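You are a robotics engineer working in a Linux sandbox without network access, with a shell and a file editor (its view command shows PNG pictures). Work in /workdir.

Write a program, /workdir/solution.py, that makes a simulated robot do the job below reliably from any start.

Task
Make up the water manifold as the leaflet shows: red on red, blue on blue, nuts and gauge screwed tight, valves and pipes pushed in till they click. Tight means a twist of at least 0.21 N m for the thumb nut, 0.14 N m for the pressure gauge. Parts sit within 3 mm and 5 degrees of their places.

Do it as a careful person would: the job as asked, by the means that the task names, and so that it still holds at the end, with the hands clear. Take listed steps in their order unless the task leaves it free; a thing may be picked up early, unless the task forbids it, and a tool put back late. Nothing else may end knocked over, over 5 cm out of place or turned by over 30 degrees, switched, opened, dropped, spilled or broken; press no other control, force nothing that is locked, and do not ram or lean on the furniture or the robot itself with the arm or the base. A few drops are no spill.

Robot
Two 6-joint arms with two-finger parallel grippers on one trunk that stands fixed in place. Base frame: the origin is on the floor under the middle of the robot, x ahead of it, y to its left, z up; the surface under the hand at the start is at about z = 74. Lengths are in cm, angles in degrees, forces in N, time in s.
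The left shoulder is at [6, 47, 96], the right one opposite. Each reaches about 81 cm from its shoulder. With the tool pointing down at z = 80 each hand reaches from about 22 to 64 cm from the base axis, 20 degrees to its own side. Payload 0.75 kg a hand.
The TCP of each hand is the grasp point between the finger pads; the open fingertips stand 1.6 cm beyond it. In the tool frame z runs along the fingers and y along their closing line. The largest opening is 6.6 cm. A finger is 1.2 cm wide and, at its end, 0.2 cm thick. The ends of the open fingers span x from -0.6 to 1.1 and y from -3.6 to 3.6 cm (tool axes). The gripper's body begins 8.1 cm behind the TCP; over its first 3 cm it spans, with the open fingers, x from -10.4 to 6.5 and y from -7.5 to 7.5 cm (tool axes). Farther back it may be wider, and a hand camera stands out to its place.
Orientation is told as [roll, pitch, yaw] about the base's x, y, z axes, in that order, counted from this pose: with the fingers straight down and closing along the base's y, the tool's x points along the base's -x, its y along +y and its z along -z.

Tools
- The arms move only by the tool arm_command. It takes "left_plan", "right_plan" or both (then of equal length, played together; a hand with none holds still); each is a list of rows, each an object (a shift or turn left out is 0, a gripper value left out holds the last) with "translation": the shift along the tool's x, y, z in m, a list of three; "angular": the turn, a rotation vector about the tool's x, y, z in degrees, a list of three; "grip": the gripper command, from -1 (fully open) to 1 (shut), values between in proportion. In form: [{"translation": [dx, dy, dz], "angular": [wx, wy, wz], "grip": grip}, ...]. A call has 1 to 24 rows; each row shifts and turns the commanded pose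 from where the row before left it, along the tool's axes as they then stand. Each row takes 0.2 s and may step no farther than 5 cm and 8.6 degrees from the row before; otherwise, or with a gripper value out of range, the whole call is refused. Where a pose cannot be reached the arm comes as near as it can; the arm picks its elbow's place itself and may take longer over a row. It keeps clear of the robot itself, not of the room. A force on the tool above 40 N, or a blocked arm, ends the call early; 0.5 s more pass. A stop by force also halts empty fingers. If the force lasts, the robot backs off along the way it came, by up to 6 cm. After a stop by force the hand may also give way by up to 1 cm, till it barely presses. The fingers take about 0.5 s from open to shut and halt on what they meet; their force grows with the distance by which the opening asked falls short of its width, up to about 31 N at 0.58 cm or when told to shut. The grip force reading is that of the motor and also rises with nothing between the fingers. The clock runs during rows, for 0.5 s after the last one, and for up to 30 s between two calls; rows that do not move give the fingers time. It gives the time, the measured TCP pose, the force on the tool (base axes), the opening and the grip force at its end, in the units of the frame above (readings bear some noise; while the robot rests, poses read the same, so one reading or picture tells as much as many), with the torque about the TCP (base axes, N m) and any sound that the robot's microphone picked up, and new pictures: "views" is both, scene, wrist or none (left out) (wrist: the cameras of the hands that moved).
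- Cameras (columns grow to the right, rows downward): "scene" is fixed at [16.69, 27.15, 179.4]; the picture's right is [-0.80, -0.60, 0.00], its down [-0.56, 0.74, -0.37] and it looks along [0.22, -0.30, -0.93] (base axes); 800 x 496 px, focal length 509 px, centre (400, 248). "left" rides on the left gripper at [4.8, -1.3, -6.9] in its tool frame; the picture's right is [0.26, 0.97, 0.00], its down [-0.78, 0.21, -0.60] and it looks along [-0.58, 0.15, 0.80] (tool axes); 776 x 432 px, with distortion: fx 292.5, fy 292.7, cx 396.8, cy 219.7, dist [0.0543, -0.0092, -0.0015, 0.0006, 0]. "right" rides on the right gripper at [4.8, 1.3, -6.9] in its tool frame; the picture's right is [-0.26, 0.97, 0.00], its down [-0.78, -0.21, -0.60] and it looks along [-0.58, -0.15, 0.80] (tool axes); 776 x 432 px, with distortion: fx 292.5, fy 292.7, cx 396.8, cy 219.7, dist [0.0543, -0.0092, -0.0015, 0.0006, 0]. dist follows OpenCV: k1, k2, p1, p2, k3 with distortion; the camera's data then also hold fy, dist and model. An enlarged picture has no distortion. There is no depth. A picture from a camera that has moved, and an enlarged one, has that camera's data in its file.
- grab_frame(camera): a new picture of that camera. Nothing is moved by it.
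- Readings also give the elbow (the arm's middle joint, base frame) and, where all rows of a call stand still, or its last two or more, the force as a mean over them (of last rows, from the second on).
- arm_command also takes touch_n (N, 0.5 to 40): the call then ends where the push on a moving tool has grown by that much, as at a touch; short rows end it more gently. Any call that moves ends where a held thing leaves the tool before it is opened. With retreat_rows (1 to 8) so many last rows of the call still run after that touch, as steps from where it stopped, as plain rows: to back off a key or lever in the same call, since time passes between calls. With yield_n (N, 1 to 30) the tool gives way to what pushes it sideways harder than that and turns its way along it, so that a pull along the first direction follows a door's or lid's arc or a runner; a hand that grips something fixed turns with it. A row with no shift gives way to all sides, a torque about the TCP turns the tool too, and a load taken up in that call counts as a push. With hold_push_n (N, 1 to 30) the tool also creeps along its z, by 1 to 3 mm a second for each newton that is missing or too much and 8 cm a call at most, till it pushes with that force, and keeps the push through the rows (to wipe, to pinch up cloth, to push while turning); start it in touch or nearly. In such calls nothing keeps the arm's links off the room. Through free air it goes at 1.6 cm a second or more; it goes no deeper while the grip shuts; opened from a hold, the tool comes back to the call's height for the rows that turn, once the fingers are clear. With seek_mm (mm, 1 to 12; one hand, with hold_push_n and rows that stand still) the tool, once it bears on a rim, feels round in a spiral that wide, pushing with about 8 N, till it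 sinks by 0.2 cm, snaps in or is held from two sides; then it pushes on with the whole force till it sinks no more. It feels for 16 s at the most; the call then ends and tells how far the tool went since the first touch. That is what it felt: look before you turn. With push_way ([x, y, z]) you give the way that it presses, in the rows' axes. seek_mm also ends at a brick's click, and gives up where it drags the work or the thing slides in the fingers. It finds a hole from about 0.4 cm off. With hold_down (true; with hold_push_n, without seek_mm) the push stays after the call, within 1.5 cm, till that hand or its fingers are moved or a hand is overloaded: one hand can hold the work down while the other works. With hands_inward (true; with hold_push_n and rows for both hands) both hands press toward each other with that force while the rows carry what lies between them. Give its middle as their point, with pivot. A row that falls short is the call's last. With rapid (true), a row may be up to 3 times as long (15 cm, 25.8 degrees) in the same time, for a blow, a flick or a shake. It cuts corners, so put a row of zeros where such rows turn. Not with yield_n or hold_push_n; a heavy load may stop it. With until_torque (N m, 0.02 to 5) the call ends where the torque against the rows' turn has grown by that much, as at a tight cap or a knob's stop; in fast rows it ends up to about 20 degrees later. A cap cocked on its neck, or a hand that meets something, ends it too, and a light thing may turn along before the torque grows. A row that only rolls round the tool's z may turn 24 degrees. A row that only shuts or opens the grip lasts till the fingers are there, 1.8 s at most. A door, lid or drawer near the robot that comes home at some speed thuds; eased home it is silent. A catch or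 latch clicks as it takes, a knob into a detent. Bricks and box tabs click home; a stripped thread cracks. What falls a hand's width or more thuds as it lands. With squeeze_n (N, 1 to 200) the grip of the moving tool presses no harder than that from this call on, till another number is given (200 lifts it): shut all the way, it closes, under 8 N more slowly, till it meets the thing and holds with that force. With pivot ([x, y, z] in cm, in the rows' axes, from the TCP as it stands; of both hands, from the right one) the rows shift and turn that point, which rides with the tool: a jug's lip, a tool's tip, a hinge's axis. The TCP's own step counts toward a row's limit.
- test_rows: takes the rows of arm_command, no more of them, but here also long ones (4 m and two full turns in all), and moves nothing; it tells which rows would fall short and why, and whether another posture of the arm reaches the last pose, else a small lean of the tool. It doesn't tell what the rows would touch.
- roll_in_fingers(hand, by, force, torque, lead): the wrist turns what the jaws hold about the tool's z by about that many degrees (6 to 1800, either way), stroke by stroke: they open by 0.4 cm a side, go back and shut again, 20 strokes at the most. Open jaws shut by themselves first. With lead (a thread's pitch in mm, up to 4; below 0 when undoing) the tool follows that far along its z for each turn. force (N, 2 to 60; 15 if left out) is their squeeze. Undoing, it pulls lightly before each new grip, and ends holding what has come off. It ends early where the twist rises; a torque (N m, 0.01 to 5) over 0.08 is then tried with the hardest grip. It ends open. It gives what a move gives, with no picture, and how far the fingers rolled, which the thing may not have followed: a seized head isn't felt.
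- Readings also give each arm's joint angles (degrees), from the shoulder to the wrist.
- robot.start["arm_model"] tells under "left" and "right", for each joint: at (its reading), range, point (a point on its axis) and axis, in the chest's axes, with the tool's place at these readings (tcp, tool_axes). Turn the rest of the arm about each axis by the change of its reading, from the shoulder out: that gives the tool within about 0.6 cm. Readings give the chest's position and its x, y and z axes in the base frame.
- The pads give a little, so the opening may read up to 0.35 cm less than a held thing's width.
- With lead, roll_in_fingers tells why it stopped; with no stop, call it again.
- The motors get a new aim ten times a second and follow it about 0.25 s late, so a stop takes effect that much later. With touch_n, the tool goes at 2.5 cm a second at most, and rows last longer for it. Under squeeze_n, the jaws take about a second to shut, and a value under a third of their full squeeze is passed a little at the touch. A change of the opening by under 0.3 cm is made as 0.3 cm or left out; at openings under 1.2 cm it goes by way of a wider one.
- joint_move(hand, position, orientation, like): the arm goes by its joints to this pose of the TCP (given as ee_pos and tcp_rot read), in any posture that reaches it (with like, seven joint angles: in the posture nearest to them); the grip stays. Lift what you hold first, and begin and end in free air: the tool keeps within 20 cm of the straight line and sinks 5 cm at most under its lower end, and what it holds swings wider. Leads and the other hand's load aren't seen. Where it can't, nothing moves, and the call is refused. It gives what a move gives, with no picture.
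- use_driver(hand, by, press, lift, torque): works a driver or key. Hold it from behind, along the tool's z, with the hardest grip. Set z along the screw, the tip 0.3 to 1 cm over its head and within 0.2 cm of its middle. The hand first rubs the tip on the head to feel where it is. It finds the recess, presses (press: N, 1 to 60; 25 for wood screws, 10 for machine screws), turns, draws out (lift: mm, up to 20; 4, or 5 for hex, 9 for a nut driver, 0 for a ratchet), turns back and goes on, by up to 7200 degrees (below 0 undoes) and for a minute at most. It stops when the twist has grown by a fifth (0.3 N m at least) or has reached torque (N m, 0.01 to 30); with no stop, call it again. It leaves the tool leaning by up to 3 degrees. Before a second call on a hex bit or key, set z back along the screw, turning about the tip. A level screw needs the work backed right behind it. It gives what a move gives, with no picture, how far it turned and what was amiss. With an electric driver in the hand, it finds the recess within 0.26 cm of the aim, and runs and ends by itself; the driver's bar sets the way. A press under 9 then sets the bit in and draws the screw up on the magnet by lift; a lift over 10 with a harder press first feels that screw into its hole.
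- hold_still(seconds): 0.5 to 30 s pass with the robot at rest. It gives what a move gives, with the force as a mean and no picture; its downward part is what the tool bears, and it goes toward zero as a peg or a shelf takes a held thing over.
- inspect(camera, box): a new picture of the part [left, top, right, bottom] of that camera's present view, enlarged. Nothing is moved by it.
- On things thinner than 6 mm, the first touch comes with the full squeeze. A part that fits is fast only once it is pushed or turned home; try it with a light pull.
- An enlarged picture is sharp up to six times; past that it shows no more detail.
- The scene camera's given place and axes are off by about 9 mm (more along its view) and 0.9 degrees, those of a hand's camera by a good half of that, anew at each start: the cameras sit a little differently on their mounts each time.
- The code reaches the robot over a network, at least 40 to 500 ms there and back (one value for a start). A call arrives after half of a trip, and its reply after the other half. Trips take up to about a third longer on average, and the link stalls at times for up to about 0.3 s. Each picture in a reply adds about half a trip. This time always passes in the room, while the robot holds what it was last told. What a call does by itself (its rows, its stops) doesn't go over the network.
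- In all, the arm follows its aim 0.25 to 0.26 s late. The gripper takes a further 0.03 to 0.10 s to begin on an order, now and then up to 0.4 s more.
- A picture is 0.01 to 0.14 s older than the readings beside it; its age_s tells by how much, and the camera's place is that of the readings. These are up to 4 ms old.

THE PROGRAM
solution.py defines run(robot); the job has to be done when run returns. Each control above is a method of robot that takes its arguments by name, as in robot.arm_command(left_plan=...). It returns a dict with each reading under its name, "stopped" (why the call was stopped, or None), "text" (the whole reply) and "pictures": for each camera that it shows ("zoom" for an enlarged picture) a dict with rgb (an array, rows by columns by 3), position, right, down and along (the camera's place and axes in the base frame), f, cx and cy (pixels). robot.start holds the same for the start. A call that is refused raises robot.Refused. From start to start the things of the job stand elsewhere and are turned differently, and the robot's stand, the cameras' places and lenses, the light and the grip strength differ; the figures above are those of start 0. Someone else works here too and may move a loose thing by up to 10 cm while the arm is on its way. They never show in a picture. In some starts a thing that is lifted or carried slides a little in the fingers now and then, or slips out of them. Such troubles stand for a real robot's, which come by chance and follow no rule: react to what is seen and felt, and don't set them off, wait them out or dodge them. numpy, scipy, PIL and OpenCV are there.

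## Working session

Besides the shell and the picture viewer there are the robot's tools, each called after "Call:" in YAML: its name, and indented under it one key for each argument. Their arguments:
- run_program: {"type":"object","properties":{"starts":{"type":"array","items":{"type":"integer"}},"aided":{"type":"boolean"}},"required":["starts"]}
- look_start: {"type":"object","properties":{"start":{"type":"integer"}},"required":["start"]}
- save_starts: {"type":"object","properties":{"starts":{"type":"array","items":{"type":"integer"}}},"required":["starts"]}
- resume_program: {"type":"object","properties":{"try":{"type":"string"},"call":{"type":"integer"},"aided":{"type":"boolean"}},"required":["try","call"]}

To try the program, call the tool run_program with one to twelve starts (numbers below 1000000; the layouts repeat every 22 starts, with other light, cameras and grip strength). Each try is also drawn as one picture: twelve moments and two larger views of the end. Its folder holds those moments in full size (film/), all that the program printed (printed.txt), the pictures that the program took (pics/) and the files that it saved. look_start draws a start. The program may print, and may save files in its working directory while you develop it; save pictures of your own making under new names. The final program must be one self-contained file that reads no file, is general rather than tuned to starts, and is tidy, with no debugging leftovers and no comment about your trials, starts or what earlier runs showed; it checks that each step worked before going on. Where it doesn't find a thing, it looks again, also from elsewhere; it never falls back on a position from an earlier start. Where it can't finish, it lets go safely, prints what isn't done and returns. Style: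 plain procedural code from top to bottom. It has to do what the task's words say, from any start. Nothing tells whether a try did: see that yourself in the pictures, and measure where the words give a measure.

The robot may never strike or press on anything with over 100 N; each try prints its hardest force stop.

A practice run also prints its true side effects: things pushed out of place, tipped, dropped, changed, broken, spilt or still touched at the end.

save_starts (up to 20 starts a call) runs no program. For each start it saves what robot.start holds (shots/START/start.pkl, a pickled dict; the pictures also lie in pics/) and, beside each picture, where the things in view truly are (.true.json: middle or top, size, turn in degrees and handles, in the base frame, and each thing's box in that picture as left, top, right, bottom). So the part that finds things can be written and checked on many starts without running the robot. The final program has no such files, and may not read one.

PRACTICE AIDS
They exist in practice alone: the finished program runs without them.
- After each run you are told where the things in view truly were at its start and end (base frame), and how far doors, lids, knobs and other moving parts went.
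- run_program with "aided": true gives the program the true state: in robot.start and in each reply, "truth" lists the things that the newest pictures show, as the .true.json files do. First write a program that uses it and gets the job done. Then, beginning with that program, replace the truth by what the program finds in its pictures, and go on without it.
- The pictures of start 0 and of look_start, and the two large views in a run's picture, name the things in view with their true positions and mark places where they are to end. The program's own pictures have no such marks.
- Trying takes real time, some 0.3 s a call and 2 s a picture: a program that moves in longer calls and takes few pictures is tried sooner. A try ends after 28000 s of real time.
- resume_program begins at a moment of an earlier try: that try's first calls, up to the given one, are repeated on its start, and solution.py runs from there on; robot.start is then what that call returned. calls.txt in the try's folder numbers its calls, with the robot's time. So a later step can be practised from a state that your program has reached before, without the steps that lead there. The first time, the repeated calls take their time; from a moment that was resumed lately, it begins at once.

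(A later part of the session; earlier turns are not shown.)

```bash
cd /workdir && cat src/j_skills.py
```

```text
# ---------------------------------------------------------------- taking and putting parts

LOAD, STROKE, SAG_MARGIN, TWIST_MARGIN = {'header': 1.0}, 150, 1.5, 0.13
LEAD_IN = {'nut': 0.57, 'gauge': 0.42}  # how far a part sinks before its thread begins
FINGERTIP, FIRM_SLACK = np.array([0.33, 0, 1.6]), np.array([0.08, 0.08, 0.2, 0.6, 0.6, 0])


def look_at(job, arm, thing, slack=None, member=None, may_hide=False):
    """Looks at a thing, and more widely if it isn't found well at once. Gives the view.

    The board or tray in which a part stands is looked for too, and so is a member of the thing's group.
    """
    outer = [(root_of(thing), slack_of(root_of(thing)))] * (thing.depth > 0)
    focus = outer + [(thing, slack_of(thing) if slack is None else np.array(slack))]
    focus += [(member, 0.35 * slack_of(member))] if member else []
    for widening, enough in ((1, WELL_SEEN), (3, SEEN)):
        view = look(job, arm, [(other, widening * spread) for other, spread in focus])
        view.found = view.shares[len(outer)] > enough
        if view.found or (may_hide and view.share > SEEN and view.counts[len(outer)] < 30):
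            return view
    if thing.kind == 'tray':
        return view
    if thing.kind not in BASES and not (thing.seat and thing.seat.done):
        lose(thing)
    raise Setback(f'the {name_of(thing)} is not where it was')


def in_sight(arm, point):
    camera = camera_pose(arm, arm.errors)
    return angle_between(point - camera[:3, 3], camera[:3, 2]) < 32


def look_down_at(job, arm, part, hold):
    """Looks at a part from over its grasp, where the fingers may hide it or it may lie at the picture's edge."""
    if not in_sight(arm, apply(part.pose @ hold, PAD)):
        look(job, arm)
        return
    view = look_at(job, arm, part, may_hide=True)
    if view.found and part.kind == 'valve' and not is_lying(part):
        see_handle(job, arm, view, part)


def hover_height(job, arm, tool, least, opening):
    """How far above a tool pose the hand and its load are safe even if they arrive a little off."""
    rises = np.arange(least, 16, 0.5)
    gaps = load_clearance(make_room(standing(job)), arm, np.array([shifted(tool, Z * (rise - 1.2)) for rise in rises]), opening)
    return rises[np.argmax(np.r_[gaps[:-1] > 1.3, True])]


def approach(job, route):
    """Brings the open hand over a part and looks where that truly lies; tells whether the grasp still serves.

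    A header's ports look alike from near by, so one that has moved is looked for anew.
    """
    arm, part, hold = route.arm, route.part, route.hold
    planned = part.pose = part.pose @ route.spin
    park_other(job, arm)
    arm.target, opening = planned @ hold, opening_for(part.kind, hold)
    opening -= NARROWING * (arm_clearance(route.room, arm, arm.target[None], opening)[0] <= 0.1)
    top = apply(planned, skin_of(part.kind, part.colour))[:, 2].max()
    rise = hover_height(job, arm, arm.target, np.clip(top + 0.7 - apply(arm.target, FINGERTIP)[2], 2, 7), opening)
    travel(job, arm, raised(arm, arm.target, rise + SAG_MARGIN))
    set_opening(job, arm, opening)
    for _ in range(4):
        look_down_at(job, arm, part, hold)
        if part.kind == 'header' and gap(part.pose, planned)[0] > 1.0:
            lose(part)
            raise Setback(f'the {name_of(part)} has moved')
        if max(np.divide(gap(part.pose, planned), (1.5, 15))) > 1:
            return False
        above = raised(arm, part.pose @ hold, rise)
        far = miss_of(arm, above) > 0.8
        settle(job, arm, above, 0.15)
        if not far:
            break
    return np.isfinite(grasp_costs(room_without(job, part), arm, part, part.pose, hold[None])[0])


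def grip(job, route):
    """Lowers the open fingers round a part, guided by the hand camera, and shuts them."""
    arm, part, hold = route.arm, route.part, route.hold
    deeper = Z * -0.35 * (part.kind == 'valve' and is_lying(part))
    if (tool_pose(arm) - part.pose @ hold)[2, 3] > RISE + 1.5:
        settle(job, arm, shifted(part.pose @ hold, Z * RISE), 0.2)
        if in_sight(arm, apply(part.pose @ hold, PAD)):
            look_at(job, arm, part, may_hide=True)
            settle(job, arm, shifted(part.pose @ hold, Z * RISE), 0.25)
    glide(job, arm, shifted(part.pose @ hold, Z * 0.3), step=0.8)
    look_at(job, arm, part)
    settle(job, arm, shifted(part.pose @ hold, deeper), 0.12)
    if miss_of(arm, part.pose @ hold) > 0.45:
        raise Setback(f'the fingers did not get round the {name_of(part)}')
    set_opening(job, arm, 0, squeeze_n=200)
    debug('gripped', arm.width, base_twist(part.pose @ hold, tool_pose(arm)))  #dbg
    if abs(arm.width + 0.05 - width_for(part.kind, hold)) > 0.4:
        raise Setback(f'the fingers missed the {name_of(part)}')
    arm.hold = inverse(tool_pose(arm)) @ part.pose
    arm.hold[1, 3] -= apply(arm.hold @ hold, PAD)[1]


def reach_for(job, parts, goals):
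    """Plans how to bring one of the parts to one of the goals, and grips that part. Gives the route."""
    for _ in range(4):
        route = best_route(job, parts, goals)
        say('route', name_of(route.part), route.arm.name, route.cost, route.part.pose[:3, 3], 'lean', angle_between((route.part.pose @ route.spin @ route.hold)[:3, 2], -Z))  #dbg
        if approach(job, route):
            grip(job, route)
            route.arm.held = route.part
            return route
    raise Setback(f'the hand did not get over the {name_of(parts[0])}')


def check_load(job, arm, view):
    still_held(arm)
    if not see_held(job, arm, view):
        raise Setback(f'the {name_of(arm.held)} is not seen in the hand')


def lift(job, arm):
    """Lifts the gripped part out of its place and looks how it sits in the hand."""
    part = arm.held
    above = shifted(tool_pose(arm), Z * (part.depth + 1.8))
    arm.origin = make_place(part.base, inverse(part.base.pose) @ part.pose, part.depth)
    lift_off(part)
    arm.lag_covariance = arm.lag_covariance + lag_doubt(LOAD.get(part.kind, 0.3))
    glide(job, arm, above, step=0.8)
    settle(job, arm, above, 0.4)
    check_load(job, arm, look(job, arm))
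    if part.kind in SUNK and part.depth and height_over(arm, arm.origin) < part.depth - 0.8:
        let_go(job, arm, arm.origin)
        raise Setback(f'the {name_of(part)} stayed in its hole')


def tool_over(arm, place, spin, rise):
    return shifted(pose_of(place) @ spin, Z * rise) @ inverse(arm.hold)


def height_over(arm, place):
    return (arm.held.pose[:3, 3] - pose_of(place)[:3, 3])[2]


def look_at_place(job, arm, place):
    view = look_at(job, arm, root_of(place.base), member=place.base.base and place.base) if place.depth else look(job, arm)
    check_load(job, arm, view)


def aim(job, arm, place, spin, rise, tolerance):
    """Brings the held part to this height over its place by looking and correcting."""
    for _ in range(4):
        look_at_place(job, arm, place)
        goal = tool_over(arm, place, spin, rise)
        miss = miss_of(arm, goal)
        debug('aim', miss)  #dbg
        settle(job, arm, goal, tolerance)
        if miss < 3 * tolerance:
            break


def lower(job, arm, place, spin, rise):
    """Lowers the held part gently; gives how much too high it stays."""
    glide(job, arm, tool_over(arm, place, spin, rise), step=0.4, free=False)
    debug('lower to', rise, 'at', height_over(arm, place), base_twist(tool_over(arm, place, spin, rise), tool_pose(arm)), joint_lag(arm) - arm.bias)  #dbg
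    return height_over(arm, place) - rise


def give_of(arm, joints):
    """How far the soft joints, and with them the tool, give under an upward force of 1 N."""
    rise = jacobian(arm.shoulder, joints)[2]
    give = np.degrees(rise) / 100 / STIFFNESS
    return give, rise @ give


def wiggle(job, arm, place, spin, rise):
    """Presses the held part lightly on its place and feels round in a small spiral; gives how much too high it stays."""
    height, sway = height_over(arm, place), 9 * (arm.held.kind == 'bar')
    goal, (give, tool_give) = tool_over(arm, place, spin, height), give_of(arm, arm.joints)
    offsets = [turn(Z * 60 * row) @ X * radius for row, radius in enumerate(np.linspace(0.15, 0.4, 18))] + [0 * X]
    path = [about(pose(pose_of(place)[:3, 3]), np.r_[offset, Z * sway * offset[0]]) @ goal for offset in offsets]
    follow(job, arm, [joints_to_read(arm, tool) - give / tool_give * min(height - rise, 1.2) for tool in path], free=False)
    debug('wiggle to', rise, 'at', height_over(arm, place), base_twist(tool_over(arm, place, spin, rise), tool_pose(arm)), joint_lag(arm) - arm.bias)  #dbg
    return lower(job, arm, place, spin, rise) if height_over(arm, place) < height - 0.25 else height_over(arm, place) - rise


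def start_thread(job, arm, place):
    """Turns the held part a little, in any hold, so that its thread can catch."""
    glide(job, arm, about(pose(pose_of(place)[:3, 3]), (0, 0, -0.3, 0, 0, -12)) @ tool_pose(arm), step=0.8, free=False)


def withstands_pull(job, arm):
    before = tool_pose(arm)
    glide(job, arm, shifted(before, Z * 0.9), step=0.4, free=False)
    debug('pull rose', (tool_pose(arm) - before)[2, 3])  #dbg
    caught = (tool_pose(arm) - before)[2, 3] < 0.4
    if caught:
        glide(job, arm, before, free=False)
    return caught


def meets_thread(job, arm, place, spin):
    """Lowers the held nut or gauge onto its thread; feels round where it meets the rim, and straightens it where it tilts."""
    sunk = False
    for move in (lower, wiggle, lower):
        (lower if sunk else move)(job, arm, place, spin, place.depth - LEAD_IN[arm.held.kind] - 0.25)
        look_at_place(job, arm, place)
        debug('sunk', place.depth - height_over(arm, place), 'tilt', angle_between(arm.held.pose[:3, 2], Z), (arm.held.pose - pose_of(place))[:2, 3])  #dbg
        offset = (arm.held.pose - pose_of(place))[:3, 3]
        sunk = offset[2] < place.depth - LEAD_IN[arm.held.kind] / 2 and norm(offset[:2]) < 0.3
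        upright = angle_between(arm.held.pose[:3, 2], Z) < 3.5
        if (upright and (sunk or move is wiggle)) or not can_reach(arm, tool_over(arm, place, spin, 0)):
            break
    return sunk and upright


def goes_in(job, arm, place, spin):
    """Lowers the held part into its place and feels round where it meets the rim; tells whether it went in."""
    if place.seat and arm.held.kind in TIGHT:
        return meets_thread(job, arm, place, spin)
    return any(move(job, arm, place, spin, place.depth - 0.8) < 0.45 for move in (lower, wiggle))


def viewing_pose(arm, point):
    """A tool pose from which the hand camera looks down on a point."""
    way = (point - arm.shoulder) * (1, 1, 0)
    spot = arm.shoulder + unit(way) * np.clip(norm(way) - 14, 25, 50)
    return pose(spot, tool_rotation(azimuth_of(way)))


def get_bearings(job, arm):
    """Learns the errors of an arm's readings from its own fingertips and from views of its tray and the board."""
    for width in (3.0, OPEN):
        set_opening(job, arm, width)
        calibrate_camera(job, arm)
    for thing in (min(of_kind(job, 'tray'), key=lambda tray: norm(centre_of(tray) - arm.shoulder)), of_kind(job, 'board')[0]):
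        travel(job, arm, viewing_pose(arm, centre_of(thing)))
        if look(job, arm).share < SEEN:
            raise Setback(f'the {arm.name} hand camera does not see the {name_of(thing)}')
    park(job, arm)
    arm.has_bearings = True


def enter(job, arm, place, spin):
    """Starts the held part in its place; where it lands on the rim it is tried again, then a little to each side."""
    arm.target, hold = tool_over(arm, place, spin, 0), arm.hold
    travel(job, arm, raised(arm, arm.target, hover_height(job, arm, arm.target, place.depth + 1.5, arm.width) + SAG_MARGIN))
    aim(job, arm, place, spin, place.depth + 1.5, 0.2)
    for attempt in range(6):
        offset = turn(Z * 90 * attempt) @ X * 0.17 * (attempt > 1)
        aside = make_place(place.base, shifted(place.at, offset), place.depth, seat=place.seat)
        aim(job, arm, aside, spin, place.depth + 0.4, 0.1)
        if place.depth == 0 or goes_in(job, arm, aside, spin):
            return
        glide(job, arm, shifted(tool_pose(arm), Z * (place.depth + 0.6 - height_over(arm, place))), step=0.5)
        if gap(hold, arm.hold)[1] > (15 if can_reach(arm, tool_over(arm, place, spin, 0)) else 6):
            break
    raise Setback(f'the {name_of(arm.held)} did not go in')


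def set_down(job, arm, place, spin):
    """Lowers the held part all the way into a place that it has entered, easing it where it sticks."""
    if place.seat and arm.held.kind == 'bar':
        aim(job, arm, place, spin, 1.3, 0.15)
    for _ in range(3):
        if place.depth == 0 or arm.held.kind in SUNK:
            lower(job, arm, place, spin, -0.5)
            return
        if any(move(job, arm, place, spin, -0.5) < 0.85 for move in (lower, wiggle)):
            return
        aim(job, arm, place, spin, 1.3, 0.1)


def let_go(job, arm, place):
    part = arm.held
    set_opening(job, arm, opening_for(part.kind, inverse(arm.hold)))
    come_to_rest(part, place)
    arm.held = None
    arm.lag_covariance = arm.lag_covariance + lag_doubt(LOAD.get(part.kind, 0.3))


def press(job, arm, goal, force):
    """Commands the joints beyond a tool pose by as much as gives this downward force there."""
    joints, aim_now = joints_to_read(arm, goal), arm.joints + joint_lag(arm) - arm.bias
    return follow(job, arm, np.linspace(aim_now, joints - force * give_of(arm, joints)[0], 4)[1:], free=False)


def has_clicked(job):
    return 'snap' in job.heard or 'click' in job.heard


def push_home(job, arm, goal):
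    """Pushes down at a tool pose, harder and harder till there is a click."""
    for force in (3, 9, 15, 21, 27, 32):
        reply = press(job, arm, goal, force)
        debug('press', force, base_twist(goal, tool_pose(arm)), joint_lag(arm) - arm.bias, reply[arm.name + '_force'], arm.width)  #dbg
        if has_clicked(job) or reply['short']:
            break
    press(job, arm, tool_pose(arm), 0)
    return has_clicked(job)


def push_on_top(job, arm, part):
    """Pushes a part home with the shut fingertips on its top, where the pads have slid along it."""
    def tips_over(rise):
        return pose(part.pose[:3, 3] + Z * (part.shape.high[2] + rise), rotation) @ pose(-FINGERTIP)

    rotation = tool_pose(arm)[:3, :3]
    glide(job, arm, shifted(tool_pose(arm), Z * (tips_over(2.0) - tool_pose(arm))[2, 3]), step=0.8)
    for rise in (2.0, 1.0):
        settle(job, arm, tips_over(rise), 0.12)
        look_at(job, arm, part, FIRM_SLACK)
    settle(job, arm, tips_over(1.0), 0.2)
    set_opening(job, arm, 0)
    settle(job, arm, tips_over(0.6), 0.1)
    glide(job, arm, tips_over(-1.0 * (part.kind == 'valve')), step=0.4, free=False)
    push_home(job, arm, shifted(tips_over(0), Z * (tool_pose(arm) - tips_over(0))[2, 3]))
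    glide(job, arm, tips_over(1.0), step=0.8)
    set_opening(job, arm, 4.0)
    return has_clicked(job)


def swivel(job, arm, place):
    """Turns the held valve in its socket till its handle points as the leaflet shows; it may roll in the fingers at first."""
    before, extra = np.inf, 0
    for _ in range(8):
        look_at_place(job, arm, place)
        error = yaw_of(inverse(pose_of(place)) @ arm.held.pose)
        extra = (extra + 1) * (abs(error - before) < 0.3 * abs(error))
        goal = about(pose_of(place), (0, 0, 0, 0, 0, -error - np.copysign(extra, error))) @ tool_pose(arm)
        debug('swivel', error, height_over(arm, place), extra)  #dbg
        if abs(error) < 1.3 or not can_reach(arm, goal):
            return
        glide(job, arm, goal, free=False)
        before = error


def twirl(job, arm, angle, step, **options):
    """Rolls the upright hand about the middle of its fingertips, in 24 rows at most.

    That point lies off the tool's axis, which the waist and the wrist make up for since they have little friction.
    """
    slope, commands = jacobian(arm.shoulder, arm.joints)[:2, [0, 4]], []
    for roll in np.linspace(0, angle, int(abs(angle) / step) + 2)[1:25]:
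        joints = arm.joints + arm.bias
        joints[[0, 4]] += np.linalg.solve(slope, (arm.read[:3, :3] @ (FINGERTIP - turn(Z * roll) @ FINGERTIP))[:2])
        joints[5] += roll
        commands.append(forward(arm.shoulder, joints)[0])
    return send(job, arm, commands, rapid=step > 8.4, **options)


def centre_on(job, arm, part, place):
    """Looks how far a part is screwed in and sets the open hand upright on its axis; gives what is left to go."""
    look_at(job, arm, part, (0.04, 0.04, 0.25, 0.3, 0.3, 0))
    left, rotation = (part.pose - pose_of(place))[2, 3], tool_rotation(yaw_of(tool_pose(arm) @ pose(rotation=TOOL_DOWN)))
    tips = part.pose[:3, 3] + Z * {'nut': 0.62, 'gauge': 2.45}[part.kind]
    debug('centring, left', left, base_twist(pose(tips, rotation) @ pose(-FINGERTIP), tool_pose(arm)))  #dbg
    settle(job, arm, pose(tips, rotation) @ pose(-FINGERTIP), 0.16)
    return left


def twist_in(arm, reply):
    return -np.dot(reply[arm.name + '_ft_torque'], arm.read[:3, 2])


def tighten(job, arm, wanted):
    """Twists the gripped part on, a little harder each time; tells whether it withstood the wanted twist twice."""
    angle, twists = 2.5, []
    while len(twists) < 7 and sum(twist > wanted for twist in twists) < 2:
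        twists.append(twist_in(arm, twirl(job, arm, angle, 5)))
        angle += 0.5 * (twists[-1] < wanted + 0.04)
        debug('twist', twists[-1], arm.joints[5], joint_lag(arm)[5] - arm.bias[5], arm.width)  #dbg
    return sum(twist > wanted for twist in twists) == 2


def screw_down(job, arm, place):
    """Turns the held part down its thread stroke by stroke, slowly near the end; tells whether it got tight."""
    part, tight = arm.held, False
    let_go(job, arm, place)
    part.pose = shifted(pose_of(place), Z * (part.pose - pose_of(place))[2, 3])
    for stroke in range(18):
        twirl(job, arm, -STROKE - arm.joints[5], 24)
        left, seated = centre_on(job, arm, part, place), False
        set_opening(job, arm, 0, squeeze_n=200)
        while arm.joints[5] < STROKE - 20 and not seated:
            reply = twirl(job, arm, STROKE - arm.joints[5], 8.3 if left > 0.35 else 4.2, until_torque=0.18)
            seated = reply['short'] or twist_in(arm, reply) > 0.25
            debug('stroke', stroke, seated, arm.joints[5], (tool_pose(arm) @ pose(FINGERTIP) - part.pose)[:3, 3], arm.width, reply[arm.name + '_ft_torque'])  #dbg
        tight = seated and tighten(job, arm, TIGHT[part.kind] + TWIST_MARGIN) and left < 0.45
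        set_opening(job, arm, sum(GRIP[part.kind][:2]))
        if tight:
            break
        part.pose = shifted(part.pose, Z * -0.08)
    return tight


def make_fast(job, arm, place, spin):
    """Screws or pushes the held part home in its seat, and lets go. One that never clicks is tried with a light pull."""
    part, seat = arm.held, place.seat
    if part.kind in TIGHT:
        seat.fast = screw_down(job, arm, place)
        return
    rotation = part.pose[:3, :3]
    seat.fast = seat.fast or push_home(job, arm, tool_over(arm, place, spin, 0))
    part.pose = pose(pose_of(place)[:3, 3] + Z * max(height_over(arm, place), 0), rotation)
    arm.hold = inverse(tool_pose(arm)) @ part.pose
    still_held(arm)
    holds = not seat.fast and job.doubt >= 4 and withstands_pull(job, arm)
    if part.kind == 'valve':
        swivel(job, arm, place)
    let_go(job, arm, place)
    seat.fast = seat.fast or push_on_top(job, arm, part) or holds


def look_at_seated(job, arm, part):
    """Looks how a part sits in its seat, from higher and higher up till a valve's handle shows; tells whether it did."""
    for _ in range(3):
        view = look_at(job, arm, part, np.r_[FIRM_SLACK[:5], 2 * slack_of(part)[5]])
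        if part.kind != 'valve' or see_handle(job, arm, view, part):
            return True
        glide(job, arm, raised(arm, tool_pose(arm), 2), step=0.8)
    return False


def finish(job, arm, place, spin):
    """Brings home a held part that has entered its place, lets go and looks how it sits."""
    part, seat = arm.held, place.seat
    only_started = seat and part.kind in TIGHT and not can_screw(inverse(arm.hold))
    fastened = seat and part.kind in (*TIGHT, *SUNK) and not only_started
    if fastened:
        come_to_rest(part, place)
        make_fast(job, arm, place, spin)
    elif only_started:
        start_thread(job, arm, place)
        let_go(job, arm, place)
    else:
        set_down(job, arm, place, spin)
        let_go(job, arm, place)
    glide(job, arm, shifted(tool_pose(arm), Z * 3), step=0.8)
    if not seat or only_started:
        part.pose = shifted(pose_of(place) @ spin, Z * (part.pose - pose_of(place))[2, 3] * bool(seat))
        look_at(job, arm, part)
        say('rested', name_of(part), pose_twist(inverse(pose_of(place) @ spin) @ part.pose))  #dbg
        return
    part.pose = pose_of(place) @ spin
    seen = look_at_seated(job, arm, part)
    error = np.abs(pose_twist(inverse(pose_of(place) @ spin) @ part.pose))
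    say('put', name_of(part), seat.fast, pose_twist(inverse(pose_of(place) @ spin) @ part.pose))  #dbg
    if (fastened and not seat.fast) or error[:3].max() > 0.4 or error[3:].max() > 3.5:
        raise Setback(f'the {name_of(part)} is not home')
    if not seen and job.doubt < 6:
        raise Setback(f'the handle of the {name_of(part)} is not seen')
    part.pose[2, 3], seat.done = pose_of(place)[2, 3], True


def put(job, arm, place, spin):
    job.heard = ''
    enter(job, arm, place, spin)
    save_state(job)  #dbg
    finish(job, arm, place, spin)


def carry(job, parts, goals):
    """Brings one of the parts to one of the goals, by way of rests where one grasp won't do."""
    for _ in range(5):
        route = reach_for(job, parts, goals)
        lift(job, route.arm)
        choice = best_place(route.arm, route)
        if not choice:
            raise Setback(f'the {name_of(route.part)} sits badly in the hand')
        put(job, route.arm, *choice)
        if any(choice[0] is goal for goal in goals):
            return
        parts = [route.part]
    raise Setback(f'the {name_of(parts[0])} did not get to its place')


def fill(job, seat):
    """Fills a seat, or finishes the part that is already in it."""
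    place = place_of(job, seat)
    if seat.part and seat.kind in (*TIGHT, *SUNK):
        arm = reach_for(job, [seat.part], [place]).arm
        job.heard, spins = '', grasps_of(seat.kind, seat.colour).spins
        finish(job, arm, place, min(spins, key=lambda spin: gap(pose_of(place) @ spin, seat.part.pose)[1]))
        return
    parts, blocking = [seat.part] if seat.part else parts_for(job, seat), lying_in(job, seat)
    if not parts:
        raise Setback(f'no {name_of(seat)} is found')
    if not without(blocking, parts):
        carry(job, blocking or (job.doubt < 4 and not seat.part and part_for(job, seat)) or parts, [place])
    elif not stow(job, without(blocking, parts)):
        look_closer(job, without(blocking, parts)[0])
        raise Setback(f'a part lies in the place of the {name_of(seat)}')
```

```bash
cd /workdir && cat src/k_find.py
```

```text
# ---------------------------------------------------------------- finding things

ZOOM = 3
TELLING = np.where(np.isin(sorted(LOOKS), (RED, BLUE)), 2.0, 1.0)
IN_GLARE = ((RED, (225, 135, 133), (0.25, 0.11, 0.05)), (RED, (250, 198, 193), (0.25, 0.05, 0.04)),
            (BLUE, (120, 150, 210), (0.25, 0.07, 0.08)), (BLUE, (180, 198, 236), (0.25, 0.04, 0.05)))
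# The ways in which each kind can rest: how far it is tipped over, and how far it is rolled about its own z.
RESTS = {'valve': [(0, 0), (180, 0), *[(90, roll) for roll in (25, 74, 135, 225, 286, 335)]],
         'pipe': [(0, 0), (180, 0), (90, 0)], 'nut': [(0, 0), (180, 0), (90, 0)],
         'gauge': [(0, 0), (180, 0), (50, 0), (90, 0)], 'bar': [(0, 0)], 'header': [(0, 0), (90, 0), (-90, 0)]}


def balanced(view, hiding):
    """The view with its colours corrected so that the near wood, which has least glare, has its usual colour.

    hiding lists the robot's own parts in the view.
    """
    points = grid_over(np.arange(32, 68), np.arange(-55, 60), TABLE)
    points = points[in_view(view, project(view, points))]
    nearest = points[np.argsort(norm(points - view.pose[:3, 3], axis=1))[:1800]]
    wood = np.median(look_up(view.rgb, project(view, nearest)[None])[0], 0)
    view.features, view.hiding = colour_features(view.rgb * (LOOKS[WOOD][0] / wood).astype(np.float32)), hiding
    return view


def scene_view(robot):
    """A sharp view from the scene camera, put together from enlarged pictures with their exposures matched."""
    plain = robot.grab_frame(camera='scene')['pictures']['scene']
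    size = np.array(plain['rgb'].shape[1::-1])
    whole = dict(plain, dist=None, rgb=cv2.resize(plain['rgb'], size * ZOOM), **{key: ZOOM * plain[key] for key in ('f', 'cx', 'cy')})
    for tile in product(range(ZOOM), repeat=2):
        (left, top), (right, bottom) = (np.multiply(tile, size // ZOOM - 1) + [(0, 0), size // ZOOM + 3]).tolist()
        part = robot.inspect(camera='scene', box=[left, top, right, bottom])['pictures']['zoom']
        gain = np.median(plain['rgb'][top:bottom, left:right] / (cv2.resize(part['rgb'], (right - left, bottom - top)) + 0.5), (0, 1))
        scale = whole['f'] / part['f']
        shift = [whole[key] - 0.5 - scale * (part[key] - 0.5) for key in ('cx', 'cy')]
        cv2.warpAffine(np.clip(part['rgb'] * gain, 0, 255).astype(np.uint8), np.c_[scale * np.eye(2), shift], size * ZOOM,
                       whole['rgb'], borderMode=cv2.BORDER_TRANSPARENT)
    return make_view(whole)


def likeness_of(features):
    """How well each material explains each of these colours, from 0 to 1."""
    def density_of(colours, spreads):
        return np.exp(-0.5 * (((features - colours) / spreads) ** 2).sum(-1)) / spreads.prod(-1)

    density = density_of(COLOUR, SPREAD)
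    for material, rgb, spread in IN_GLARE:
        density[:, material] += 0.3 * density_of(colour_features(rgb), np.array(spread))[:, 0]
    return density / (density + 0.08 * density.max(1, keepdims=True) + 0.3)


def patch_of(view, others, middle, half, cell):
    """A level square of the view, cell by cell: how much better each material fits there than the things known."""
    offsets = np.arange(-round(half / cell), round(half / cell) + 1) * cell
    points, eye = middle + grid_over(offsets, offsets, 0), view.pose[:3, 3]
    pixels, rays = project(view, points), unit(points - eye)
    distance, expected, _ = cast(others, eye, rays)
    likeness = likeness_of(look_up(view.features, pixels.reshape(len(offsets), -1, 2)).reshape(-1, 1, 3))
    explained = likeness[np.arange(len(rays)), expected]
    shown = in_view(view, pixels) & (expected != PAPER) & (expected != HAND)
    gains = (likeness - np.maximum(explained, 0.4)[:, None]) / 0.6 * shown[:, None] * TELLING
    return Record(eye=eye, rays=rays, side=len(offsets), gains=gains.astype(np.float32), distance=distance,
                  expected=expected, shown=shown)


def extent_of(view, group):
    """The middle of some things, half the side of the level square that they cover in the view, and a fitting cell size."""
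    corners, eye = np.concatenate([box_corners(thing) for thing in group]), view.pose[:3, 3]
    middle = corners.mean(0)
    cast_down = eye + (corners - eye) * (middle - eye)[2] / np.minimum((corners - eye)[:, 2:], -1)
    half = norm(cast_down - middle, axis=1).max()
    return middle, half, np.clip(half / 24, 0.2, 1.2)


def evidence(view, group, others):
    """How much of the view is better explained with these things than without, and how much of it they cover (cm2)."""
    middle, half, cell = extent_of(view, group)
    patch = patch_of(view, others, middle, half, cell)
    distance, material, _ = cast(group, patch.eye, patch.rays)
    seen = np.flatnonzero((distance < patch.distance + 0.05) & (material != patch.expected) & patch.shown)
    return patch.gains[seen, material[seen]].sum() * cell ** 2, len(seen) * cell ** 2


def moved_copies(group, at):
    """Copies of things, moved together so that the first has this pose."""
    return [make_thing(thing.kind, thing.colour, at @ inverse(group[0].pose) @ thing.pose) for thing in group]


def rest_poses(thing, spot):
    """The poses in which a thing can lie or stand at a spot, in all directions."""
    skin, poses = skin_of(thing.kind, thing.colour), []
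    for tip, roll in RESTS.get(thing.kind, [(0, 0)]):
        same_all_round = tip % 180 == 0 and thing.kind in ('pipe', 'nut', 'gauge')
        yaws = range(0, 360, 360 if same_all_round else 15 if thing.kind in TIGHT or thing.kind in SUNK else 6)
        for yaw in range(-30, 31, 5) if thing.kind == 'leaflet' else yaws:
            rotation = turn(Z * yaw) @ turn(X * tip) @ turn(Z * roll)
            points = skin @ rotation.T
            poses.append(pose(spot - np.r_[points.mean(0)[:2], points[:, 2].min()], rotation))
    return poses


def sweep(view, group, others, spot, reach):
    """Tries a group of things in every rest pose at every place near a spot; gives the best scores with their poses."""
    rests = [moved_copies(group, at) for at in rest_poses(group[0], spot)]
    middle = extent_of(view, rests[0])[0]
    half = max(extent[1] + norm(extent[0] - middle) for extent in (extent_of(view, rest) for rest in rests))
    cell = np.clip(half / 24, 0.25, 1.2)
    margin = round(reach / cell)
    patch = patch_of(view, others, middle, half + (margin + 2) * cell, cell)
    side, found = patch.side - 2 * margin, []
    floor = np.where(patch.expected == WOOD, -0.5, -0.1)[:, None]
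    gains = np.ascontiguousarray(np.maximum(patch.gains, floor).T.reshape(-1, patch.side, patch.side), np.float32)
    rays = patch.rays.reshape(patch.side, -1, 3)[margin:-margin, margin:-margin].reshape(-1, 3)
    for rest in rests:
        distance, material, _ = (values.reshape(side, side) for values in cast(rest, patch.eye, rays))
        inside = np.isfinite(distance).astype(np.float32)
        masks = {index: (material == index).astype(np.float32) for index in set(material.flat) - {WOOD, ANY}}
        ring = cv2.dilate(inside, np.ones((7, 7))) - cv2.dilate(inside, np.ones((3, 3)))
        alike = sum(np.maximum(gains[index], 0) * mask.sum() for index, mask in masks.items())
        scores = sum(cv2.matchTemplate(gains[index], mask, cv2.TM_CCORR) for index, mask in masks.items())
        scores -= cv2.matchTemplate(alike, ring / ring.sum(), cv2.TM_CCORR)
        for _ in range(2):
            x, y = np.unravel_index(scores.argmax(), scores.shape)
            found.append((scores[x, y] * cell ** 2, shifted(rest[0].pose, np.array([x - margin, y - margin, 0]) * cell)))
            scores[max(x - 10, 0):x + 11, max(y - 10, 0):y + 11] = -np.inf
    return found


def best_apart(found, most):
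    """The best scored poses, no two of them alike."""
    chosen = []
    for score, at in sorted(found, key=lambda pair: -pair[0]):
        if score > 0.5 and len(chosen) < most and all(max(np.divide(gap(at, other), (2.5, 40))) > 1 for other in chosen):
            chosen.append(at)
    return chosen


def rest_on(room, thing, eye, tilts=(0,)):
    """Slides a thing along the line of sight till it lies on what is under it, at the tilt that brings it lowest."""
    skin, options = skin_of(thing.kind, thing.colour), []
    middle, rises = apply(thing.pose, skin.mean(0)), np.arange(-14, 14, 0.05)
    sight, across = (eye - middle) / (eye - middle)[2], np.cross(Z, thing.pose[:3, :3] @ GRIP.get(thing.kind, [Z])[-1])
    for tilt in tilts:
        at = about(pose(middle), np.r_[0, 0, 0, across * tilt]) @ thing.pose
        points = apply(at, skin[::len(skin) // 150 + 1]) + rises[:, None, None] * sight
        rise = rises[(points[..., 2] >= top_at(room, points)).all(1).argmax()]
        options.append((rise + 0.02 * abs(tilt), shifted(at, rise * sight)))
    return min(options, key=lambda option: option[0])[1]


def try_pose(view, room, group, others, at, hole=None):
    """Fits a group of things to the view, starting from a pose in a hole or on the open ground, and scores the result."""
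    copies, eye, kind = moved_copies(group, at), view.pose[:3, 3], group[0].kind
    tilt = 8 * (abs(at[2, 2]) < 0.95 and kind != 'nut')
    for scale in (1, 0.4):
        rolls_down = kind == 'valve' and abs(copies[0].pose[2, 2]) < 0.15 and -0.65 < copies[0].pose[2, 1] < 0.65
        if rolls_down:
            copies = moved_copies(group, rolled_down(copies[0].pose))
        if not hole and kind not in BASES:
            copies = moved_copies(group, rest_on(room, copies[0], eye, range(-36, 37, 4) if tilt and scale == 1 else (0,)))
        spread = np.diag([0.15 if hole else 0.6] * 2 + [0.3 * bool(hole and hole.seat), tilt, tilt, 15 if kind in (*SUNK, *TIGHT) else 2.5])
        if tilt and not rolls_down:
            spread[3:, 2] = 2 * tilt * copies[0].pose[:3, :3] @ GRIP[kind][2]
        result = fit(view, copies, [freedom(copies, pose(centre_of(copies[0])), scale * spread)], others, [0])
        copies = moved_copies(group, result.poses[0])
    return Record(thing=group[0], copies=copies, hole=hole, share=result.share, upright=copies[0].pose[2, 2] > 0.95)


def holes_for(job, part):
    """The tray holes and the seats into which a lost part may have slid."""
    seats = [seat for seat in open_seats(job) if (seat.kind, seat.colour, seat.part) == (part.kind, part.colour, None)]
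    return [place for place in [place_of(job, seat) for seat in seats] + free_holes(job, part) if not is_lost(place.base)]


def place_under(job, part):
    """The hole or seat in which a part stands, or else the open ground."""
    for place in holes_for(job, part):
        offset = (part.pose - pose_of(place))[:3, 3]
        if part.pose[2, 2] > 0.95 and norm(offset[:2]) < 0.7 and offset[2] < place.depth + 0.3:
            return place
    return make_place(base_under(job, centre_of(part)), None)


def trials_for(job, view, room, thing, spots, reach):
    """The likeliest poses of a lost thing in a view. A tray is known by its parts, but for those that often lie beside it."""
    group = [member for member in group_of(job, thing) if thing.kind != 'tray' or member.kind not in ('valve', 'gauge')]
    known, holes = standing(job) + view.hiding, holes_for(job, thing)
    scores = [evidence(view, moved_copies(group, pose_of(hole)), known)[0] for hole in holes]
    trials = [try_pose(view, room, group, known, pose_of(hole), hole) for hole, score in zip(holes, scores)
              if score > max(0.5, 0.8 * max(scores))]
    lost = [other for other in job.things if other.lost and other.shape is thing.shape]
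    trials += [try_pose(view, room, group, known, other.pose) for other in lost
               if thing.kind not in BASES and evidence(view, [other], known)[0] > 0.5]
    for coarse in best_apart([pair for spot in spots for pair in sweep(view, group, known, spot, reach)], 2 * len(lost) + 1):
        middle = centre_of(moved_copies(group, coarse)[0])
        for at in best_apart(sweep(view, group, known, np.r_[middle[:2], TABLE], 0.25 * reach), 2):
            trials.append(try_pose(view, room, group, known, at))
    return trials


def convincing(job, view, trial):
    """Whether a trial explains enough of the view, better than the same part in the other colour, and lies on the table."""
    found = trial.copies[0]
    if centre_of(found)[0] < table_edge(job) - 3:
        return False
    if found.kind in BASES:
        return trial.gain > 5 and (trial.share > 0.5 or found.kind != 'leaflet')
    twins = [make_thing(found.kind, colour, found.pose) for colour in SIDE if found.colour not in (None, colour)]
    rivals = [evidence(view, [twin], standing(job) + view.hiding)[0] for twin in twins]
    return trial.share > 0.57 and trial.gain > max([0.1 * trial.area, 1.5] + rivals) and trial.area > 25 * (found.kind == 'bar')


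def find(job, view, spots, reach, kinds=RESTS):
    """Looks for the lost things of these kinds within reach of the spots, and keeps the best matches first."""
    room = make_room(standing(job))
    room.tops = cv2.erode(room.tops, np.ones((5, 5)))
    lost = {name_of(thing): thing for thing in job.things if thing.lost and thing.kind in kinds}
    trials = [trial for thing in lost.values() for trial in trials_for(job, view, room, thing, spots, reach)]
    while trials:
        for trial in trials:
            trial.gain, trial.area = evidence(view, trial.copies, standing(job) + view.hiding)
        best = max(trials, key=lambda trial: trial.gain * (trial.share + 0.3 + 0.1 * bool(trial.hole) + 0.25 * trial.upright))
        thing = next(thing for thing in job.things if thing.lost and thing.shape is best.thing.shape)
        debug('trial', name_of(thing), convincing(job, view, best), best.hole and best.hole.base.kind, best.gain, best.area, best.share, best.copies[0].pose[:3, 3], best.copies[0].pose[2, :3])  #dbg
        if convincing(job, view, best):
            move_group(job, thing, best.copies[0].pose @ inverse(thing.pose))
            thing.lost = False
            if thing.kind not in BASES:
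                come_to_rest(thing, place_under(job, thing))
        trials = [trial for trial in without(trials, [best]) if trial.gain > 1.5
                  and any(thing.lost and thing.shape is trial.thing.shape for thing in job.things)]


def between_trays(job):
    return np.mean([centre_of(tray) for tray in of_kind(job, 'tray') if not tray.lost] or [np.zeros(3)], 0)


def table_edge(job):
    """The x of the table's front edge, judged from the trays."""
    return between_trays(job)[0] - 20


def fit_scene(job, view):
    """Fits the scene camera and all things to the view together; gives the share of each thing's edges that was found."""
    things = standing(job)
    loose = [thing for thing in top_down(job) if not thing.seat]
    freedoms = [freedom(group_of(job, thing), pose(centre_of(thing)), slack_of(thing) * (1, 1, 0, 1, 1, 1) * (6 if thing.kind in BASES else 0.5))
                for thing in loose]
    wide = [1 + index for index, thing in enumerate(loose) if thing.kind in ('board', 'tray') and job.camera is not None]
    result = fit(view, things, [freedom(things, view.pose, (0.5, 0.5, 0.9, 0.6, 0.6, 0.6))] + freedoms, view.hiding, wide, 4000)
    job.camera = view.pose = inverse(result.moves[0]) @ view.pose
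    poses = inverse(result.moves[0]) @ result.poses
    for thing in loose:
        if result.shares[index_of(things, thing)] > SEEN or thing.kind in BASES:
            move_group(job, thing, poses[index_of(things, thing)] @ inverse(thing.pose))
    debug('scene fit', result.share)  #dbg
    return {id(thing): share for thing, share in zip(things, result.shares)}


def check_places(job, view):
    """Notes as lost the things that the scene camera does not show in their places."""
    for _ in range(2 if job.camera is None else 1):
        shares = fit_scene(job, view)
    for thing in top_down(job):
        clamped = thing.seat and (thing.seat.fast or (thing.seat.done and any(seat.fast for seat in job.seats)))
        if thing.kind != 'tray' and not is_lost(thing) and not clamped:
            group = group_of(job, thing)
            gain, area = evidence(view, group, without(standing(job), group) + view.hiding)
            debug('check', name_of(thing), gain, area, shares[id(thing)])  #dbg
            if area > 2 and gain < (-0.75 if shares[id(thing)] > 0.3 else 0.3) * area:
                lose(thing)


def survey(job):
    """Finds everything with the scene camera, while the arms are parked. Now and then lost parts are left to the hand cameras."""
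    view = balanced(scene_view(job.robot), [link for arm in job.arms for link in links_of(arm.shoulder, arm.read)])
    view.pose = view.pose if job.camera is None else job.camera
    find(job, view, grid_over(48, (-36, 0, 36), TABLE), 20, ('board', 'tray'))
    if any(tray.lost for tray in of_kind(job, 'tray')):
        raise Setback('the trays are not seen')
    check_places(job, view)
    find(job, view, grid_over(48, (-36, 0, 36), TABLE), 20, ('board',))
    find(job, view, grid_over(*between_trays(job)[:2] + (33, 0), TABLE), 12, ('leaflet',))
    for _ in range(2 * (job.doubt % 6 != 4)):
        find(job, view, grid_over((36, 66), np.arange(-60, 61, 30), TABLE), 16)


def search_with_hands(job, kind):
    """Looks for lost parts of a kind with the hand cameras till one is found: where one was last, then farther and farther off."""
    lost = [thing for thing in of_kind(job, kind) if thing.lost]
    last, middle = np.r_[centre_of(lost[0])[:2], TABLE], between_trays(job)
    sights = [(min(job.arms, key=lambda arm: norm(arm.shoulder - last)), last)]
    sights += [(arm, spot + job.random.uniform(-3, 3, 3) * (1, 1, 0)) for arm in job.arms
               for spot in grid_over(middle[0] + np.array([-11, 12]), middle[1] + arm.side * np.array([2, 24, 46]), TABLE)]
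    for arm, spot in sorted(sights, key=lambda sight: norm(sight[1] - last)):
        if all(thing.lost for thing in lost):
            park_other(job, arm)
            travel(job, arm, viewing_pose(arm, spot))
            set_opening(job, arm, OPEN)
            view = balanced(look(job, arm), fingers_of(arm, tool_pose(arm)))
            find(job, view, spot + grid_over((-9, 0, 9), (-9, 0, 9), 0), 5.5, (kind,))


def look_closer(job, part):
    """Finds a loose part anew with a hand camera, since it may lie otherwise than it seemed from afar."""
    lose(part)
    if part.lost:
        search_with_hands(job, part.kind)


def make_things():
    """The things of the job, all still to be found. The parts are looked for in their trays first."""
    table, board, leaflet = (make_thing(kind, None, pose(Z * TABLE)) for kind in ('table', 'board', 'leaflet'))
    things = [table, board, leaflet]
    for colour in SIDE:
        tray = make_thing('tray', colour, table.pose)
        things.append(tray)
        for kind, slot, hole in tray_slots(colour):
            things.append(make_thing(kind, colour if kind in ('header', 'valve', 'pipe') else None, tray.pose @ slot))
            come_to_rest(things[-1], make_place(tray, slot, SUNK[kind] if hole else 0.0))
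    for thing in things:
        thing.lost = thing.kind in BASES
    return things
```

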